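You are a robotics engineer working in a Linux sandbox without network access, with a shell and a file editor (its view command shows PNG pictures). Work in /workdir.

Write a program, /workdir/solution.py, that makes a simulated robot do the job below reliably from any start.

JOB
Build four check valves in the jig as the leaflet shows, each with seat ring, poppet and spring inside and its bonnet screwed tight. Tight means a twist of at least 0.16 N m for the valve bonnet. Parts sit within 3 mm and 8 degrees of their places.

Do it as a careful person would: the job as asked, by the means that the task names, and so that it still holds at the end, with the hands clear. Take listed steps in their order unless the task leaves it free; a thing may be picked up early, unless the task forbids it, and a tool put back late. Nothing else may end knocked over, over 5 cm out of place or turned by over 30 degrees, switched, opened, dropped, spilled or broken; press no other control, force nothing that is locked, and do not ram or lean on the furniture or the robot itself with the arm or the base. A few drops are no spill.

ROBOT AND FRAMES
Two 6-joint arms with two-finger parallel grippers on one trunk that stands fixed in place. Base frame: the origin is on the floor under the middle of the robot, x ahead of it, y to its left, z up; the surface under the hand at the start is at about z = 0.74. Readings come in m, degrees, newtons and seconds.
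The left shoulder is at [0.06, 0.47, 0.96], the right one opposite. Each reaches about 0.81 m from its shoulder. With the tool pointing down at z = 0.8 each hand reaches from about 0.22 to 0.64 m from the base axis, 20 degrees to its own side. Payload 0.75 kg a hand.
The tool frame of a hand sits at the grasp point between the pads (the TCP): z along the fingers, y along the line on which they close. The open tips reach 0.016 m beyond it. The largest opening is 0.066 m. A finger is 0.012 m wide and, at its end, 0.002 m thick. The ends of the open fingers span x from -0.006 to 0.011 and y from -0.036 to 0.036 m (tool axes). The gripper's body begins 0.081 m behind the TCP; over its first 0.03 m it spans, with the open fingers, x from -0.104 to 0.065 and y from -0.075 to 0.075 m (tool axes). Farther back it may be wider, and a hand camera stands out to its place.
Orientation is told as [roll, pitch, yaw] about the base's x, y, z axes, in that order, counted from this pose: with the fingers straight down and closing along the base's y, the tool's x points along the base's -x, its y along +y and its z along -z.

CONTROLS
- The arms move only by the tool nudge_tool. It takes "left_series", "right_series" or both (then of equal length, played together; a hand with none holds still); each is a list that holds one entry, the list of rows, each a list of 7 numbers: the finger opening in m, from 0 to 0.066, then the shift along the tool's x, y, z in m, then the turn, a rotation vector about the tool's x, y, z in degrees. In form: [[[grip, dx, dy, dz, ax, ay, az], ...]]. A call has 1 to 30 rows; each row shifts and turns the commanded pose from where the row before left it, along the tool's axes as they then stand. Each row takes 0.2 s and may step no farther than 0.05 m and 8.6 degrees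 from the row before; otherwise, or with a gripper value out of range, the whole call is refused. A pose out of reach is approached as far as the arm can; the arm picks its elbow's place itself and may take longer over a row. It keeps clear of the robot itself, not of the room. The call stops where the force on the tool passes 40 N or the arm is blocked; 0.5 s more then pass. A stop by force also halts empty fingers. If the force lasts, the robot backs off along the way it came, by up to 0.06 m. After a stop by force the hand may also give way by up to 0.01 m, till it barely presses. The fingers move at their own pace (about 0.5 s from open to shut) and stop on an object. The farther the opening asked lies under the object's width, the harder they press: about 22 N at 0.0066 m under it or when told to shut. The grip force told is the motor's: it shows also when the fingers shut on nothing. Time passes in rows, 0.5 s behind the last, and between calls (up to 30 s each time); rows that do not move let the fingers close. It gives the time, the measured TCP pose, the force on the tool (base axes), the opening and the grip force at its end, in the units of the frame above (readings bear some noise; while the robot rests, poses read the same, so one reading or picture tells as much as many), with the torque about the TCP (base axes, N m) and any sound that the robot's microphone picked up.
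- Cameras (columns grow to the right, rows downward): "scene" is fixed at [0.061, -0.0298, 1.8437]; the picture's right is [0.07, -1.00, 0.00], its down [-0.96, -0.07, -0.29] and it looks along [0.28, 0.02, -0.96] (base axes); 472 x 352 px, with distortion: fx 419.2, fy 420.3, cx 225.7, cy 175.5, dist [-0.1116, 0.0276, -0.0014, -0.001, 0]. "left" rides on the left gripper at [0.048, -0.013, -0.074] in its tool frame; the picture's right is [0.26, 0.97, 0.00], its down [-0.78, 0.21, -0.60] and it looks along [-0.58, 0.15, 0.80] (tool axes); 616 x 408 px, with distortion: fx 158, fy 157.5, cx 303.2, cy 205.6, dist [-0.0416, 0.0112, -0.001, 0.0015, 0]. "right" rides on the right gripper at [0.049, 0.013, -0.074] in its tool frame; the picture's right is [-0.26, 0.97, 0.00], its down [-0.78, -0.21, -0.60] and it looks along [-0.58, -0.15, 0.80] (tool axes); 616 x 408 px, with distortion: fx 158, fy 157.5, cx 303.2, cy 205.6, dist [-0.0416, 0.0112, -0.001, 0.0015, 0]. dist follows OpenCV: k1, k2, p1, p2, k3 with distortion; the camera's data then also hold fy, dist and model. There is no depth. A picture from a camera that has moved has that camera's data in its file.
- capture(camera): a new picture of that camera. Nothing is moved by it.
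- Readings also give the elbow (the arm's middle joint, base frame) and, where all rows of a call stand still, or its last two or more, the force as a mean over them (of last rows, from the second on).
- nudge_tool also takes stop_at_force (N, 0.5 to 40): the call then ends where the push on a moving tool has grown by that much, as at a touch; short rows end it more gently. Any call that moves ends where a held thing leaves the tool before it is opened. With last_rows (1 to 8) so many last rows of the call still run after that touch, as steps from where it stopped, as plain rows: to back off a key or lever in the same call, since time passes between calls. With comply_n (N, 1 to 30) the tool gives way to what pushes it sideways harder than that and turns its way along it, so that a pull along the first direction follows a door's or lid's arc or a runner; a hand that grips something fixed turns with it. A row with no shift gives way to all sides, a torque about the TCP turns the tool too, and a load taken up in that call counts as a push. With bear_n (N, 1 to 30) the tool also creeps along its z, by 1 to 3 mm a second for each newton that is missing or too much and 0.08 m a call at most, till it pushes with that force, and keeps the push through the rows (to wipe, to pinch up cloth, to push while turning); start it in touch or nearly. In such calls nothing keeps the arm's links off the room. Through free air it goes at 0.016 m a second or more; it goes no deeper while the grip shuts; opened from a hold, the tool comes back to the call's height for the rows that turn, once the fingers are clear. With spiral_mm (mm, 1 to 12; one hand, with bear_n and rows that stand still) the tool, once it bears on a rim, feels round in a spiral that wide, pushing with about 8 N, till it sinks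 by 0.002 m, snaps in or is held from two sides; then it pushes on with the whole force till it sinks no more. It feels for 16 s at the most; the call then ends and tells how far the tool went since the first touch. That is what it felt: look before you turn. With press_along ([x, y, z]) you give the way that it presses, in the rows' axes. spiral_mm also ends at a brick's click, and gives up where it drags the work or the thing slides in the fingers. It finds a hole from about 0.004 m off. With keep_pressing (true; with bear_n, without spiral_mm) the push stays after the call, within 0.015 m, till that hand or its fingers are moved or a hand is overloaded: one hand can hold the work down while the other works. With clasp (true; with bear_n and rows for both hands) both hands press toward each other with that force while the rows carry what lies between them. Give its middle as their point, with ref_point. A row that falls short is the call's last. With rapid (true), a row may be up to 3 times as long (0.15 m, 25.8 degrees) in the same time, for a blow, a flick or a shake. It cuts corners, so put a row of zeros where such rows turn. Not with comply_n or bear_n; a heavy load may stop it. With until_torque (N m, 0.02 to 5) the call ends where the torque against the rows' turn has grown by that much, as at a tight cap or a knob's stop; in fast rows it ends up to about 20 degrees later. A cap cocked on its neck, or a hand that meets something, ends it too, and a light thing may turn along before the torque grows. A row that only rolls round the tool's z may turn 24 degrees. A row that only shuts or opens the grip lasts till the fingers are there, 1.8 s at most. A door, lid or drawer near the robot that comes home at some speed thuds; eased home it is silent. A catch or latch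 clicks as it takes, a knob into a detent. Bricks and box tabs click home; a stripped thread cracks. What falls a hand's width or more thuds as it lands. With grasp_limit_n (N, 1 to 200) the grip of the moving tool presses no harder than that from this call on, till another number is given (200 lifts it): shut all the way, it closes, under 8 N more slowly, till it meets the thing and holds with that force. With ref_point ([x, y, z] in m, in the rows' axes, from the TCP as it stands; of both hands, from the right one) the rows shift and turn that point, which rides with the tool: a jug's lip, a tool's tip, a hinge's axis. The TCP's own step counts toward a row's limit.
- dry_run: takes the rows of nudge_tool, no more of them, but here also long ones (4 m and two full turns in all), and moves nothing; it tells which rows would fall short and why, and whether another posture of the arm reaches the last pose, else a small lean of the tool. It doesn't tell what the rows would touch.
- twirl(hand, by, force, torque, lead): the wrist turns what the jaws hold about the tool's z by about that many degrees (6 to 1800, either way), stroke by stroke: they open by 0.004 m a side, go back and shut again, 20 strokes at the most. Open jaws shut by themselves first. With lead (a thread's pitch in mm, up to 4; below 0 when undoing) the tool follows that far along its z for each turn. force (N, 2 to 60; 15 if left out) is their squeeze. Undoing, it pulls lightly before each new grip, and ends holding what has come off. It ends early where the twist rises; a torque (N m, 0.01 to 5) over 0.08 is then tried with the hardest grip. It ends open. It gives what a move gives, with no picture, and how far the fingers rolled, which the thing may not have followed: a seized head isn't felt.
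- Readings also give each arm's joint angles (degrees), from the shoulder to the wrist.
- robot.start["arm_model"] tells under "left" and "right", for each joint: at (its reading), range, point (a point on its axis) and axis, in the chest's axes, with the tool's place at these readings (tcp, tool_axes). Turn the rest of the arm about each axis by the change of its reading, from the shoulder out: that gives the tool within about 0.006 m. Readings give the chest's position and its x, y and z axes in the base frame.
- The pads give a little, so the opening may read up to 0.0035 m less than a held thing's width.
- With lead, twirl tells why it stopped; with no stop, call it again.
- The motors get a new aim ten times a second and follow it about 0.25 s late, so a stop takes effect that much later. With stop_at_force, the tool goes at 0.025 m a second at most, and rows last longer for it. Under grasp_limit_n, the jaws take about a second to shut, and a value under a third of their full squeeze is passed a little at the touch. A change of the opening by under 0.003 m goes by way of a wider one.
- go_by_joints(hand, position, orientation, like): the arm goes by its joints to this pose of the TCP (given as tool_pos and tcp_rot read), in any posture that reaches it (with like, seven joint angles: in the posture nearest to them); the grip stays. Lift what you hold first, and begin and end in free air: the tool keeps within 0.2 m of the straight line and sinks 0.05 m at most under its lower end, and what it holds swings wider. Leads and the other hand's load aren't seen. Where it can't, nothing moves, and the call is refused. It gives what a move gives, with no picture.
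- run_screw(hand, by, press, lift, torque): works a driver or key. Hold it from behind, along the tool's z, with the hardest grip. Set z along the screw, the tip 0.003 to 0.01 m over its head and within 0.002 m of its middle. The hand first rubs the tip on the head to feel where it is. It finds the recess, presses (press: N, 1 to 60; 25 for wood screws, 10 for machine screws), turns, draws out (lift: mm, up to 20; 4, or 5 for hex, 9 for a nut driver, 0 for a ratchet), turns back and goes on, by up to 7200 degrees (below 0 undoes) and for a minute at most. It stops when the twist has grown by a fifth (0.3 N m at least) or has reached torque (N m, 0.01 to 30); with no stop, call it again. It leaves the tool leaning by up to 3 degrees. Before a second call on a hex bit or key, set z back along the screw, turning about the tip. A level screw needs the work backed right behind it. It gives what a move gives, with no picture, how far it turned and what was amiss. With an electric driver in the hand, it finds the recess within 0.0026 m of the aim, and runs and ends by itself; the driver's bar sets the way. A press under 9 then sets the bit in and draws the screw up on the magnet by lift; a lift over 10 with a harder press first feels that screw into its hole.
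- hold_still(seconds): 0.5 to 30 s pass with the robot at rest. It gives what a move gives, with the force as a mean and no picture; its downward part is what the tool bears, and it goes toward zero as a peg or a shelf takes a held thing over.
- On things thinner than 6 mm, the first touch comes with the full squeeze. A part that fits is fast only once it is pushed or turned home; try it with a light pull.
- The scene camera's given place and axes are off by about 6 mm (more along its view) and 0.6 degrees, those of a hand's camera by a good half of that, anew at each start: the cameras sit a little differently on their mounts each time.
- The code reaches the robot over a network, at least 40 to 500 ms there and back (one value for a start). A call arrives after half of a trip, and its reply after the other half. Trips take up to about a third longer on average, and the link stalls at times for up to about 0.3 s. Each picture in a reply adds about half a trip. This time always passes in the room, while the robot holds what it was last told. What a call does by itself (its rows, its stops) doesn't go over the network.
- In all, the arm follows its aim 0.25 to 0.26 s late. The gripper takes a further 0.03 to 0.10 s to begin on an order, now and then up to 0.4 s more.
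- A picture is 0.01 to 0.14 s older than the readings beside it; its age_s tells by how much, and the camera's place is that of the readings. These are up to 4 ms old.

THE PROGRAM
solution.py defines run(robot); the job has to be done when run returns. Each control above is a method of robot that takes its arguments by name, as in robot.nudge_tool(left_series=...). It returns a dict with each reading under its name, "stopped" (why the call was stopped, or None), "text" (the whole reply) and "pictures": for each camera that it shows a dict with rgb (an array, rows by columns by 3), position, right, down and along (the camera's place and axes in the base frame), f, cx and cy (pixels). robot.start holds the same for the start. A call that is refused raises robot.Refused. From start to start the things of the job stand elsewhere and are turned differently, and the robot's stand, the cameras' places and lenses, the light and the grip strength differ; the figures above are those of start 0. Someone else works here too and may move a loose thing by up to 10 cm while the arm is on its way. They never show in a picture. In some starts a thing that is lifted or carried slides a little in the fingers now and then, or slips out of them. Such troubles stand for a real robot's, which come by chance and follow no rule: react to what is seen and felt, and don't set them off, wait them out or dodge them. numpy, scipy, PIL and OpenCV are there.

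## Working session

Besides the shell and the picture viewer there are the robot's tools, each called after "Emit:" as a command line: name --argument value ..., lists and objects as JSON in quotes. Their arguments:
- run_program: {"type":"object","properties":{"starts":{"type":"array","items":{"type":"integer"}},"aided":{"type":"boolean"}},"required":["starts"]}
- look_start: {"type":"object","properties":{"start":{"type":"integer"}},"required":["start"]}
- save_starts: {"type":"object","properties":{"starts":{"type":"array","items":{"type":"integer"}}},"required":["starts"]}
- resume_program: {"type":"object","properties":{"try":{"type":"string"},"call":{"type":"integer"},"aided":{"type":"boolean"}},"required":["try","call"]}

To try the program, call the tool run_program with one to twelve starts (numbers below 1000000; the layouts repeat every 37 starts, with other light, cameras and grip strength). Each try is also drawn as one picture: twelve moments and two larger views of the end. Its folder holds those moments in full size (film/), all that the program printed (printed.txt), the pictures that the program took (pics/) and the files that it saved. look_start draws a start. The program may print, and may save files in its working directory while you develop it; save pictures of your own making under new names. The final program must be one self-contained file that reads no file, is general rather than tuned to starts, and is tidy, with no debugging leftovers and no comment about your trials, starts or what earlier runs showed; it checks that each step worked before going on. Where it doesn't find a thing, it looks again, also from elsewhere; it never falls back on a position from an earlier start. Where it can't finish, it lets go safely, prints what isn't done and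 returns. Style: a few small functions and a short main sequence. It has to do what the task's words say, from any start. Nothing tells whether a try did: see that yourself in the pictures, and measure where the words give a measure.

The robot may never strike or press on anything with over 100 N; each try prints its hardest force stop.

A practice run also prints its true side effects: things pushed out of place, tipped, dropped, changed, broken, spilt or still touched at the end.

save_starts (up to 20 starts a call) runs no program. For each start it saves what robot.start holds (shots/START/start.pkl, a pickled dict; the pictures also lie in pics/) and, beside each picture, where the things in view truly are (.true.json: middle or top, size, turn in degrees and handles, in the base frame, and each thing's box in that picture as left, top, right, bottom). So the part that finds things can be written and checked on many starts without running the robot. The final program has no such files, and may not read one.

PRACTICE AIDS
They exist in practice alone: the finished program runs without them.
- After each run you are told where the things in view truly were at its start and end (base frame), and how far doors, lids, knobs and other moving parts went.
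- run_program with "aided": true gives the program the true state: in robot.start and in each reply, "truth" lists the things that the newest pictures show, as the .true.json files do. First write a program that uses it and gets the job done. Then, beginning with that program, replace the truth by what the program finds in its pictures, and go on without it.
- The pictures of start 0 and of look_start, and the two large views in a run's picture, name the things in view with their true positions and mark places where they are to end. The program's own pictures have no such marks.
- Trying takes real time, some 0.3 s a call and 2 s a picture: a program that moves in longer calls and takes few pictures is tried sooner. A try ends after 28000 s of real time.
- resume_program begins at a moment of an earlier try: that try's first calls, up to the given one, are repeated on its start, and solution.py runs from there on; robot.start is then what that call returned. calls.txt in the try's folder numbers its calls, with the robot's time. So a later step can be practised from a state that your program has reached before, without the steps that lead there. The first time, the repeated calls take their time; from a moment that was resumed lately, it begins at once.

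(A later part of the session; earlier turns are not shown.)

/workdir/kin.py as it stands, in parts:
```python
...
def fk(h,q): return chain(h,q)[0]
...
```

View /workdir/v/a.png

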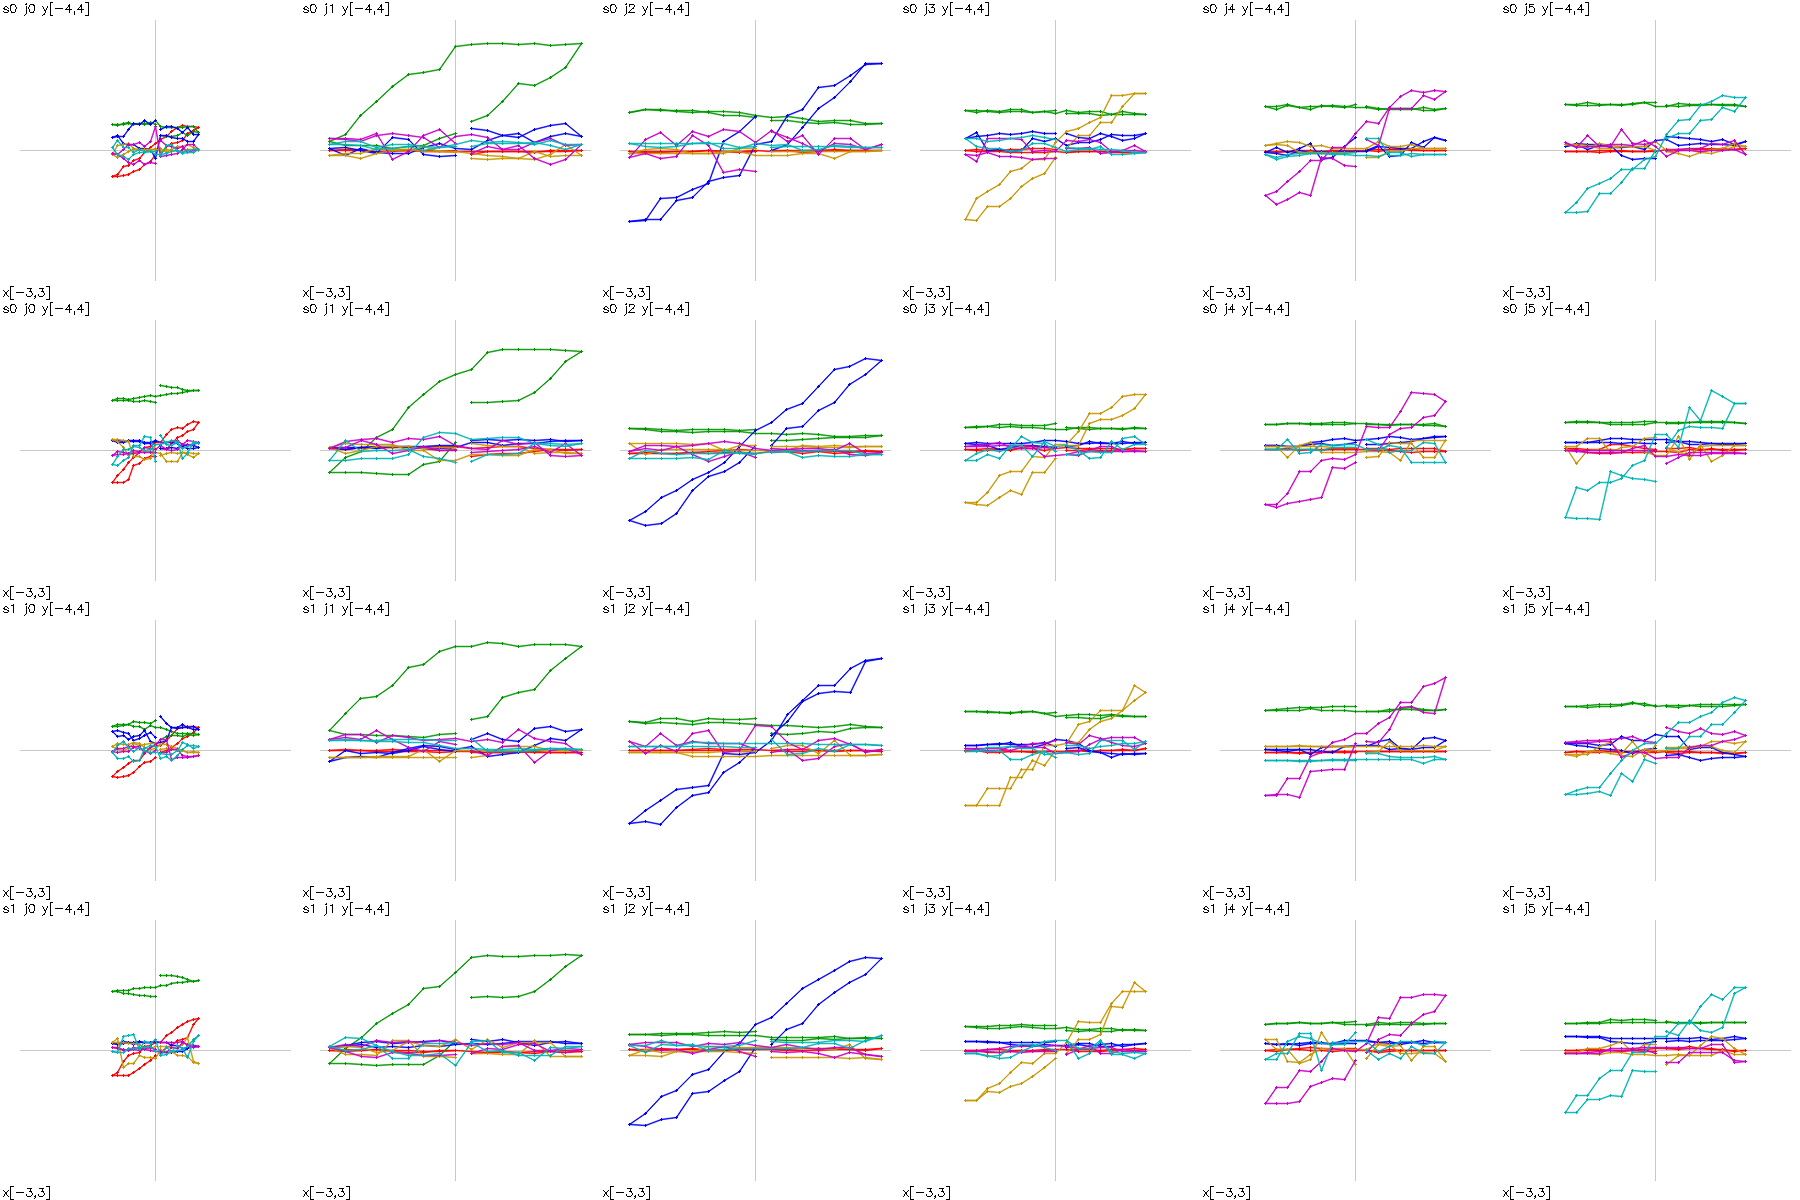

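```bash
cd /workdir; python3 - <<'E'
from kin import *
O=pickle.load(open(f'runs/006_start0/out.pkl','rb'))
L=pickle.load(open(f'runs/006_start0/log.pkl','rb'))
for i in list(range(0,20))+list(range(64,96))+list(range(128,150)):
    j,q0,q,m,F,M=O[i]; r=L[4+i][2]
    print(j,np.degrees(q-q0)[j].round(2),np.degrees(m-q).round(2),((fk('left',m)-fk('left',q))[:3,3]*1e3).round(1),r['left_joint angles'],F,M,r['time_s'])
E
```

```text
0 0.12 [-0.24  0.45  0.65  0.07  0.3  -0.15] [-5.   1.3 -9.6] [43.8, 48.3, 0.0, 55.3, 0.1, 53.8, -0.3] [-10.1, 8.4, 2.0] [0.18, 0.21, 0.01] 7.3
0 0.24 [-0.12  0.42  0.72 -0.05  0.15  0.15] [-4.1  2.  -9.6] [43.6, 48.3, 0.0, 55.3, 0.1, 53.8, -0.5] [-11.3, 9.8, 1.3] [0.12, 0.1, 0.0] 8.2
0 0.36 [-0.14  0.45  0.72  0.03  0.13  0.19] [-4.2  1.9 -9.8] [43.5, 48.3, 0.0, 55.2, 0.1, 53.8, -0.7] [-5.0, 4.3, 2.0] [0.28, 0.16, -0.05] 9.0
0 0.48 [-0.24  0.47  0.66  0.11  0.07 -0.03] [-4.5  0.9 -9.6] [43.5, 48.4, 0.0, 55.2, 0.0, 53.7, -0.4] [-11.5, 10.0, 0.3] [0.0, 0.12, 0.02] 9.8
0 0.6 [-0.28  0.54  0.55  0.12  0.11 -0.06] [-4.6  0.5 -9.7] [43.4, 48.4, 0.0, 55.2, 0.0, 53.7, -0.4] [-7.9, 7.4, 2.0] [0.07, 0.15, 0.01] 10.6
0 0.72 [-0.18  0.46  0.71  0.19 -0.07  0.01] [-3.7  1.4 -9.6] [43.2, 48.4, 0.0, 55.2, 0.0, 53.6, -0.4] [-5.6, 4.6, 2.6] [0.21, 0.2, 0.0] 11.4
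0 0.84 [-0.24  0.59  0.51  0.08  0.01  0.05] [-4.   0.4 -9.8] [43.1, 48.4, 0.0, 55.1, 0.1, 53.6, -0.4] [-8.3, 6.3, 1.2] [0.05, -0.08, -0.05] 12.3
0 0.96 [-0.24  0.57  0.51 -0.    0.03  0.02] [-4.2  0.2 -9.6] [43.0, 48.4, 0.0, 55.1, 0.1, 53.6, -0.4] [-9.1, 8.5, 2.1] [0.02, -0.16, -0.06] 13.1
0 0.84 [-0.1   0.75  0.28  0.04  0.18 -0.08] [ -2.9   1.3 -10.3] [42.9, 48.6, 0.0, 55.0, 0.1, 53.7, -0.4] [-15.7, 14.4, -0.4] [-0.14, -0.21, -0.03] 13.9
0 0.72 [ 0.02  0.74  0.27  0.04  0.19 -0.08] [ -2.    2.3 -10.2] [42.9, 48.6, 0.0, 54.9, 0.1, 53.7, -0.3] [-9.0, 7.7, 0.6] [-0.05, -0.1, 0.0] 14.7
0 0.6 [ 0.16  0.69  0.36 -0.05  0.04 -0.1 ] [ -1.    3.2 -10.1] [42.9, 48.5, 0.0, 55.0, 0.2, 53.6, -0.3] [-0.2, 0.0, 3.4] [0.23, 0.18, 0.02] 15.7
0 0.48 [ 0.22  0.72  0.38  0.01 -0.1  -0.  ] [ -0.2   3.5 -10.3] [43.0, 48.6, 0.0, 55.0, 0.2, 53.5, -0.4] [2.9, -2.9, 3.7] [0.17, 0.16, 0.02] 16.5
0 0.36 [ 0.22  0.71  0.4   0.01 -0.11 -0.02] [ -0.2   3.6 -10.3] [43.1, 48.6, 0.0, 55.0, 0.2, 53.4, -0.4] [2.8, -2.5, 3.4] [0.18, 0.21, -0.02] 17.3
0 0.24 [ 0.18  0.71  0.45  0.04 -0.16 -0.09] [ -0.4   3.4 -10.6] [43.2, 48.6, 0.0, 55.1, 0.2, 53.4, -0.4] [4.3, -2.0, 3.4] [0.21, 0.24, 0.01] 18.1
0 0.12 [ 0.23  0.74  0.45 -0.05 -0.19 -0.11] [ -0.2   3.5 -10.9] [43.4, 48.6, 0.0, 55.1, 0.1, 53.3, -0.3] [3.6, -4.2, 2.1] [0.14, 0.31, -0.02] 18.9
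0 0.0 [ 0.21  0.91 -0.25  0.05  0.74 -0.11] [-0.3  3.7 -9.5] [43.5, 48.7, 0.0, 54.5, 0.1, 54.2, -0.4] [-14.4, 14.3, 0.3] [-0.16, -0.22, 0.02] 19.8
0 -0.12 [ 0.2   0.79  0.02  0.02  0.29 -0.02] [-0.1  3.3 -9.3] [43.6, 48.7, 0.0, 54.6, 0.1, 53.9, -0.4] [1.9, -1.6, 3.7] [0.19, 0.24, 0.02] 20.6
0 -0.24 [ 0.18  0.82  0.05  0.03  0.13 -0.07] [ 0.   2.9 -9.6] [43.7, 48.7, 0.0, 54.6, 0.1, 53.8, -0.4] [0.1, 1.8, 2.7] [0.09, 0.22, 0.01] 21.4
0 -0.36 [ 0.11  0.82  0.05  0.03  0.23 -0.06] [-0.7  2.6 -9.7] [44.0, 48.7, 0.0, 54.6, 0.1, 53.8, -0.3] [-0.2, 0.4, 2.0] [0.12, 0.26, 0.01] 22.2
0 -0.48 [ 0.18  0.81  0.19  0.05  0.2  -0.12] [ -0.5   3.5 -10.5] [44.0, 48.7, 0.0, 54.8, 0.1, 53.8, -0.3] [6.7, -4.8, 3.1] [0.14, 0.25, -0.03] 23.0
2 0.35 [-0.01  0.92 -0.34 -0.03  0.58  0.1 ] [-1.5  1.2 -8.7] [43.7, 48.7, 0.0, 54.6, 0.2, 54.2, -0.5] [-12.6, 12.8, 0.4] [-0.19, -0.12, -0.01] 60.9
2 0.7 [-0.    0.93 -0.51 -0.04  0.39  0.11] [-0.5  0.3 -7.4] [43.7, 48.7, 0.0, 54.8, 0.2, 54.0, -0.5] [3.8, -2.1, 4.0] [0.19, 0.23, -0.01] 61.7
2 1.05 [ 0.    0.88 -0.33 -0.04  0.21  0.12] [-0.6  0.4 -7.8] [43.7, 48.7, 0.0, 55.4, 0.2, 53.7, -0.5] [3.1, -1.4, 3.2] [0.0, 0.14, -0.03] 62.5
2 1.4 [ 0.01  0.84 -0.11 -0.04 -0.02  0.13] [-0.7  0.7 -8.4] [43.7, 48.7, 0.0, 55.8, 0.2, 53.6, -0.5] [-2.4, 3.6, 1.6] [-0.14, -0.08, -0.01] 63.4
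2 1.75 [ 0.02  0.85 -0.1  -0.03  0.21  0.13] [-1.2  1.3 -8.9] [43.7, 48.7, 0.0, 56.2, 0.2, 53.8, -0.5] [4.6, -3.8, 3.1] [0.14, 0.25, -0.02] 64.2
2 2.1 [-0.01  0.81  0.01 -0.02  0.18  0.1 ] [-1.7  1.4 -9.2] [43.7, 48.7, 0.0, 56.7, 0.2, 53.7, -0.5] [4.3, -3.9, 2.7] [0.15, 0.22, 0.01] 65.0
2 2.45 [-0.01  0.8   0.23 -0.02  0.03  0.11] [ -2.    1.8 -10.1] [43.7, 48.7, 0.0, 57.2, 0.2, 53.6, -0.5] [5.6, -4.4, 3.3] [0.13, 0.26, 0.0] 65.8
2 2.8 [-0.01  0.82 -0.12 -0.01  0.2   0.1 ] [-1.4  1.1 -8.4] [43.7, 48.7, 0.0, 57.2, 0.2, 53.8, -0.5] [-11.0, 10.7, 0.9] [-0.2, -0.14, -0.02] 66.7
2 2.45 [-0.01  0.82  0.2  -0.02  0.03  0.1 ] [ -2.    1.7 -10.2] [43.7, 48.7, 0.0, 57.2, 0.2, 53.7, -0.5] [0.9, -0.6, 2.5] [0.15, 0.29, 0.0] 67.5
2 2.1 [ 0.    0.92  0.21 -0.02  0.37  0.11] [ -2.9   2.7 -11.9] [43.7, 48.8, 0.0, 56.9, 0.2, 53.9, -0.5] [-14.2, 13.3, 0.4] [-0.25, -0.14, 0.04] 68.3
2 1.75 [ 0.01  0.92  0.25 -0.23  0.37  0.16] [ -3.3   2.5 -12.2] [43.7, 48.8, 0.0, 56.6, 0.3, 54.0, -0.5] [-13.9, 11.9, 1.2] [0.21, 0.1, -0.01] 69.1
2 1.4 [-0.03  0.88  0.54 -0.1  -0.12  0.04] [ -3.1   2.2 -12.9] [43.7, 48.8, 0.0, 56.4, 0.3, 53.6, -0.6] [-7.4, 7.1, -0.3] [-0.14, -0.06, 0.01] 70.1
2 1.05 [-0.05  0.98  0.21 -0.08  0.46  0.01] [ -3.6   2.3 -12.7] [43.7, 48.9, 0.0, 55.8, 0.3, 54.2, -0.6] [-13.0, 12.9, -0.4] [-0.25, -0.13, 0.0] 70.9
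2 0.7 [-0.01  1.04  0.39 -0.15  0.27  0.18] [ -3.6   2.7 -14.3] [43.7, 48.9, 0.0, 55.7, 0.3, 53.8, -0.6] [-10.1, 9.9, -0.6] [0.02, 0.14, -0.03] 71.7
2 0.35 [-0.02  1.01 -0.07 -0.15  0.61  0.16] [ -2.9   1.9 -11.5] [43.7, 48.9, 0.0, 54.7, 0.3, 54.3, -0.6] [-14.0, 13.3, -1.1] [-0.24, -0.12, 0.04] 72.5
2 0.0 [ 0.01  1.06  0.18 -0.17  0.26  0.2 ] [ -2.7   2.1 -13.3] [43.7, 48.9, 0.0, 54.7, 0.3, 53.9, -0.6] [-10.2, 10.4, 1.6] [0.13, 0.24, -0.04] 73.3
2 -0.35 [-0.04  1.17 -0.41 -0.02  0.59  0.07] [ -1.8   1.  -11.2] [43.7, 49.0, 0.0, 53.9, 0.2, 54.2, -0.6] [-14.7, 14.0, 0.2] [-0.23, -0.17, 0.04] 74.1
2 -0.7 [-0.04  1.21 -0.14 -0.02  0.64  0.07] [ -2.8   2.  -13.4] [43.7, 49.0, 0.0, 53.8, 0.2, 54.2, -0.6] [-8.7, 9.7, -0.8] [-0.14, -0.04, 0.06] 75.0
2 -1.05 [-0.    1.2   0.11 -0.09  0.45  0.23] [ -2.9   2.4 -14.7] [43.7, 49.0, 0.0, 53.7, 0.2, 54.0, -0.6] [-12.9, 11.4, 0.5] [0.1, 0.28, 0.02] 75.8
2 -1.4 [-0.02  1.18 -0.05 -0.09  0.57  0.21] [ -2.8   2.  -13.7] [43.7, 49.1, 0.0, 53.1, 0.2, 54.2, -0.6] [-13.2, 13.7, -1.1] [-0.25, -0.12, 0.01] 76.6
2 -1.75 [-0.03  1.19  0.21  0.04  0.15  0.13] [ -2.4   2.  -14.9] [43.7, 49.1, 0.0, 53.0, 0.2, 53.8, -0.6] [2.2, -2.6, 0.8] [0.16, 0.27, 0.02] 77.4
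2 -2.1 [-0.05  1.27 -0.01  0.05  0.54  0.1 ] [ -2.9   2.1 -15. ] [43.7, 49.1, 0.0, 52.5, 0.2, 54.2, -0.6] [-13.3, 13.1, -1.3] [-0.24, -0.14, 0.02] 78.2
2 -2.45 [-0.05  1.27  0.33  0.04  0.35  0.11] [ -3.4   2.7 -17. ] [43.7, 49.1, 0.0, 52.5, 0.1, 53.9, -0.6] [-2.6, 2.8, 1.3] [0.13, 0.23, 0.03] 79.0
2 -2.8 [-0.03  1.18  0.63 -0.1  -0.21  0.21] [ -3.    2.  -17.2] [43.7, 49.1, 0.0, 52.2, 0.2, 53.6, -0.6] [6.0, -6.4, 1.9] [0.21, 0.13, -0.02] 79.9
2 -2.45 [-0.04  1.27  0.29 -0.09 -0.1   0.2 ] [ -2.4   1.4 -16. ] [43.7, 49.1, 0.0, 52.5, 0.3, 53.4, -0.6] [7.5, -7.6, 1.3] [0.05, 0.12, 0.0] 80.7
2 -2.1 [-0.03  1.22  0.64 -0.09 -0.26  0.21] [ -3.1   2.1 -17.6] [43.7, 49.1, 0.0, 53.1, 0.3, 53.4, -0.6] [-0.1, 0.1, -0.9] [-0.19, -0.1, -0.03] 81.6
2 -1.75 [-0.02  1.22  0.32 -0.09 -0.19  0.21] [ -2.2   1.4 -15.5] [43.7, 49.1, 0.0, 53.1, 0.3, 53.4, -0.6] [4.6, -5.8, 1.3] [-0.07, 0.02, 0.02] 82.4
2 -1.4 [-0.02  1.23  0.2  -0.08  0.48  0.22] [ -3.4   2.6 -15.7] [43.7, 49.1, 0.0, 53.4, 0.2, 54.1, -0.6] [-11.5, 11.2, -0.9] [-0.19, -0.15, 0.0] 83.2
2 -1.05 [-0.01  1.18  0.02 -0.09  0.15  0.23] [ -2.    1.4 -13.5] [43.7, 49.0, 0.0, 53.5, 0.2, 53.8, -0.6] [6.5, -6.2, 2.1] [0.14, 0.24, -0.02] 84.1
2 -0.7 [-0.04  1.09  0.98 -0.08 -0.67  0.2 ] [ -3.3   2.3 -17.6] [43.7, 49.0, 0.0, 54.8, 0.2, 53.0, -0.6] [4.8, -5.1, 0.7] [-0.05, 0.08, 0.02] 84.9
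2 -0.35 [-0.05  1.08  0.95  0.06 -0.57  0.1 ] [ -3.3   2.5 -17.3] [43.7, 49.0, 0.0, 55.1, 0.2, 53.1, -0.6] [-1.4, 1.9, -0.3] [-0.22, -0.11, -0.01] 85.8
2 0.0 [-0.04  1.01  1.04  0.06 -0.65  0.11] [ -3.3   2.7 -17. ] [43.7, 48.9, 0.0, 55.5, 0.1, 53.1, -0.6] [10.1, -7.5, 1.0] [0.15, 0.26, 0.02] 86.6
4 0.25 [ 0.04  1.36 -0.01 -0.22  0.1   0.36] [ -2.    1.7 -15.1] [43.7, 49.1, 0.0, 54.7, 0.4, 53.9, -0.8] [-12.7, 12.4, -1.0] [-0.23, -0.12, 0.03] 113.9
4 0.5 [ 0.04  1.28  0.16 -0.23 -0.33  0.36] [ -1.4   1.1 -14.7] [43.7, 49.1, 0.0, 54.8, 0.4, 53.8, -0.8] [6.2, -5.5, 2.5] [0.17, 0.27, 0.02] 114.7
4 0.75 [ 0.03  1.27 -0.17 -0.03  0.55 -0.14] [ -2.2   2.4 -13.7] [43.7, 49.1, 0.0, 54.4, 0.1, 55.0, -0.3] [-7.5, 9.3, -0.4] [-0.18, -0.05, -0.02] 115.5
4 1.0 [ 0.03  1.28 -0.16 -0.03  0.29 -0.14] [ -1.6   1.8 -13.4] [43.7, 49.1, 0.0, 54.4, 0.1, 54.9, -0.3] [1.7, -1.6, 2.0] [0.14, 0.29, 0.02] 116.3
4 1.25 [ 0.02  1.26  0.25  0.05  0.05 -0.1 ] [ -2.2   2.6 -15.5] [43.7, 49.1, 0.0, 54.8, 0.1, 54.9, -0.3] [0.4, 1.3, -0.7] [-0.16, -0.04, 0.02] 117.3
4 1.5 [ 0.01  1.31  0.1   0.06  0.18 -0.12] [ -2.2   2.5 -15.3] [43.7, 49.1, 0.0, 54.8, 0.1, 55.2, -0.3] [-2.6, 3.0, -1.0] [-0.26, -0.11, 0.05] 118.1
4 1.75 [ 0.    1.25  0.39  0.06 -0.19 -0.13] [ -2.2   2.4 -16. ] [43.7, 49.1, 0.0, 54.9, 0.1, 55.2, -0.3] [3.5, -1.8, -0.1] [-0.13, 0.02, 0.0] 119.0
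4 2.0 [ 0.01  1.28  0.3   0.06 -0.19 -0.12] [ -2.    2.3 -15.8] [43.7, 49.1, 0.0, 54.9, 0.1, 55.4, -0.3] [-1.6, 1.0, -0.5] [-0.19, -0.15, 0.01] 119.8
4 1.75 [ 0.    1.24  0.39  0.07  0.11 -0.12] [ -2.9   3.1 -16.3] [43.7, 49.1, 0.0, 54.9, 0.1, 55.5, -0.3] [-4.3, 4.9, -1.8] [-0.24, -0.16, 0.0] 120.7
4 1.5 [ 0.01  1.23  0.28  0.06  0.3  -0.12] [ -2.9   3.2 -15.6] [43.7, 49.1, 0.0, 54.8, 0.1, 55.5, -0.3] [-2.1, 3.0, 0.4] [0.12, 0.28, 0.04] 121.5
4 1.25 [ 0.    1.31  0.05  0.19  0.59 -0.2 ] [ -2.8   3.4 -15.5] [43.7, 49.2, 0.0, 54.6, 0.0, 55.5, -0.3] [-12.2, 10.8, -1.0] [-0.06, 0.06, -0.01] 122.3
4 1.0 [ 0.02  1.29  0.05  0.13  0.66 -0.05] [ -2.9   3.6 -15.4] [43.7, 49.2, 0.0, 54.6, 0.0, 55.3, -0.3] [-4.1, 4.8, -0.6] [0.16, 0.27, -0.01] 123.2
4 0.75 [ 0.03  1.28  0.08  0.13  0.58 -0.05] [ -2.8   3.6 -15.5] [43.7, 49.2, 0.0, 54.6, 0.0, 55.0, -0.3] [-3.7, 4.0, 0.7] [0.14, 0.27, 0.03] 124.0
4 0.5 [-0.03  1.26  0.11  0.27  0.33 -0.18] [ -2.3   2.9 -15.1] [43.7, 49.2, 0.0, 54.6, -0.1, 54.5, -0.3] [-2.1, 2.4, 0.9] [0.21, 0.22, 0.01] 125.0
4 0.25 [-0.01  1.33 -0.04  0.07  0.66 -0.14] [ -3.    3.  -15.3] [43.7, 49.2, 0.0, 54.5, 0.1, 54.5, -0.3] [-11.5, 10.3, -1.0] [0.0, -0.06, 0.0] 125.8
4 0.0 [-0.02  1.31 -0.04  0.07  0.53 -0.14] [ -2.7   2.6 -15. ] [43.7, 49.2, 0.0, 54.6, 0.1, 54.1, -0.3] [2.8, -1.7, 1.4] [0.17, 0.3, 0.0] 126.7
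4 -0.25 [ 0.    1.35 -0.05  0.05  0.35 -0.12] [ -2.2   2.3 -15.2] [43.7, 49.2, 0.0, 54.6, 0.1, 53.7, -0.3] [3.3, -2.8, 1.6] [0.11, 0.26, 0.05] 127.5
4 -0.5 [ 0.01  1.38 -0.08  0.05  0.6  -0.11] [ -2.6   2.9 -15.6] [43.7, 49.2, 0.0, 54.6, 0.1, 53.6, -0.3] [2.5, -3.0, 0.7] [0.03, 0.2, 0.02] 128.3
4 -0.75 [-0.02  1.35 -0.04  0.14  0.44 -0.1 ] [ -2.4   2.5 -15.4] [43.7, 49.2, 0.0, 54.6, 0.0, 53.2, -0.3] [4.1, -3.0, 1.8] [0.18, 0.24, 0.02] 129.1
4 -1.0 [-0.01  1.37 -0.07  0.14  0.71 -0.09] [ -2.9   3.1 -15.7] [43.7, 49.2, 0.0, 54.6, 0.0, 53.2, -0.3] [-5.9, 5.3, 0.0] [-0.11, 0.01, 0.03] 130.0
4 -1.25 [ 0.    1.32  0.01  0.25  0.61 -0.15] [ -2.6   3.4 -15.7] [43.7, 49.2, 0.0, 54.6, 0.0, 52.9, -0.3] [-1.9, 2.2, 1.1] [0.12, 0.23, 0.0] 130.8
4 -1.5 [-0.02  1.41 -0.16  0.26  0.55 -0.18] [ -2.1   2.7 -15.5] [43.7, 49.2, 0.0, 54.6, -0.1, 52.5, -0.3] [-0.5, 1.4, 0.2] [0.21, 0.1, 0.0] 131.8
```

```bash
cd /workdir && ls && cat base.py && cat kin.py && cat mk.sh
```

```text
base.py
e1.py
fitbox.py
kin.py
lib.py
mk.sh
pics
plot.py
runs
shots
solution.py
start0
t1.pkl
t1.py
t2.pkl
t2.py
t3.py
t4.pkl
t4.py
t5.py
up.py
v
vis.py
import numpy as np, pickle, time
from scipy.spatial.transform import Rotation as Rot
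np.set_printoptions(precision=4,suppress=True,linewidth=200)
R0=np.diag([-1.,1,-1])
LOG=[]
SH={'left':np.array([0.06,0.47,0.96]),'right':np.array([0.06,-0.47,0.96])}
def rpy(a): return Rot.from_euler('xyz',a,degrees=True).as_matrix()@R0
def az(h,p): return np.degrees(np.arctan2(p[1]-SH[h][1],p[0]-SH[h][0]))
def reach(h,p,R):
    w=np.array(p)-0.2*R[:,2]-SH[h]; r=np.hypot(w[0],w[1]); d=np.linalg.norm(w)
    if d>0.6: return False
    q2=np.degrees(np.arctan2(r,w[2])-np.arccos((0.3059**2+d*d-0.09)/(2*0.3059*d)))-11.3
    return q2<64
def minlean(h,p,yaw):
    for l in range(0,60):
        if reach(h,p,rpy([0,-l,yaw])): return l
class B:
    def __init__(s,robot):
        s.r=robot; s.last=dict(robot.start); LOG.append(('start',{},robot.start))
        s.grip={h:s.last[h+'_gripper_width'] for h in SH}
        s.cmd={h:s.pose(h) for h in SH}
    def call(s,name,**k):
        r=getattr(s.r,name)(**k); LOG.append((name,k,r))
        s.last={**s.last,**r}
        return r
    def pose(s,h): return np.array(s.last[h+'_tool_pos']),rpy(s.last[h+'_tcp_rot'])
    def move(s,h,p,a,frm=None,step=0.03,still=0,quiet=False,**k):
        p0,Ra=s.pose(h) if frm is None else frm
        Rb=rpy(a) if np.ndim(a)==1 else a; p=np.array(p,float)
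        rv=Rot.from_matrix(Ra.T@Rb).as_rotvec()
        n=int(max(1,np.ceil(np.linalg.norm(p-p0)/step),np.ceil(np.degrees(np.linalg.norm(rv))/8)))
        rows=[];Rc=Ra
        for i in range(n):
            rows.append([s.grip[h],*(Rc.T@(p-p0)/n),*np.degrees(rv/n)]); Rc=Rc@Rot.from_rotvec(rv/n).as_matrix()
        rows+=[[s.grip[h],0,0,0,0,0,0]]*still
        r=s.call('nudge_tool',**{h+'_series':[[list(map(float,x)) for x in rows]]},**k)
        s.cmd[h]=(p,Rb)
        if not quiet: s.show(h,'move',p,Rb,r)
        return r
    def show(s,h,tag,p,Rb,r):
        q,Q=s.pose(h)
        print(tag,h,p,'err mm',((q-p)*1000).round(1),'deg',np.degrees(Rot.from_matrix(Q@Rb.T).as_rotvec()).round(1),'F',r[h+'_force'],'w',r[h+'_gripper_width'],r['stopped'],r['time_s'],[l for l in r['text'].split('\n') if not l.startswith(('left_','right_','chest','time','left joints','right joints'))] or '')
from vis import *
SH={'left':np.array([0.06,0.47,0.96]),'right':np.array([0.06,-0.47,0.96])}
def ik(h,T):
    """six joints: waist(about +z), shoulder, elbow, roll, pitch, roll"""
    w=T[:3,3]-0.1994*T[:3,2]-SH[h]; r=np.hypot(w[0],w[1]); d=np.linalg.norm(w); L1=np.hypot(.06,.3)
    q1=np.arctan2(w[1],w[0]); up=np.arctan2(r,w[2])-np.arccos(np.clip((L1*L1+d*d-.09)/(2*L1*d),-1,1))
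    fore=np.arctan2(r-L1*np.sin(up),w[2]-L1*np.cos(up))
    M=Rot.from_euler('ZY',[q1,fore]).as_matrix().T@T[:3,:3]
    a=Rot.from_matrix(M).as_euler('ZYZ')
    return np.r_[q1,up-np.arctan2(.06,.3),fore-up+np.arctan2(.06,.3),a]
def chain(h,q):
    Y=np.array([0,1.,0]);Z=np.array([0,0,1.]); T=frame(SH[h]); out=[]
    for a,ax,p in zip(q,(Z,Y,Y,Z,Y,Z),([0,0,0],[0,0,0],[.06,0,.3],[0,0,.3],[0,0,0],[0,0,0])):
        T=T@frame(p,ax*a); out.append((T[:3,3].copy(),T[:3,:3]@ax))
    return T@frame([0,0,.1994]),out
def fk(h,q): return chain(h,q)[0]
def joints(r,h):
    j=np.radians(r[h+'_joint angles']); s=-1 if h=='left' else 1
    return np.array([s*j[0],j[1],j[3],s*j[4],j[5],s*j[6]])
if __name__=='__main__':
    V=pictures('runs/005_start0')
    for v in V[::3]:
        T=toolT(v.r,v.hand); q=joints(v.r,v.hand)
        print(np.degrees(ik(v.hand,T)).round(2),np.degrees(q),(vec(inv(T)@fk(v.hand,q))*[1000,1000,1000,57.3,57.3,57.3]).round(2), vec(inv(T)@v.T)[:3]*1000)
#!/bin/bash
# dev build: base + kinematics + experiment
( cat base.py; sed -n '1,/^class View/p' vis.py | head -n -1; sed -n '3,/^if __name__/p' kin.py | head -n -1; cat $1 ) > solution.py
```

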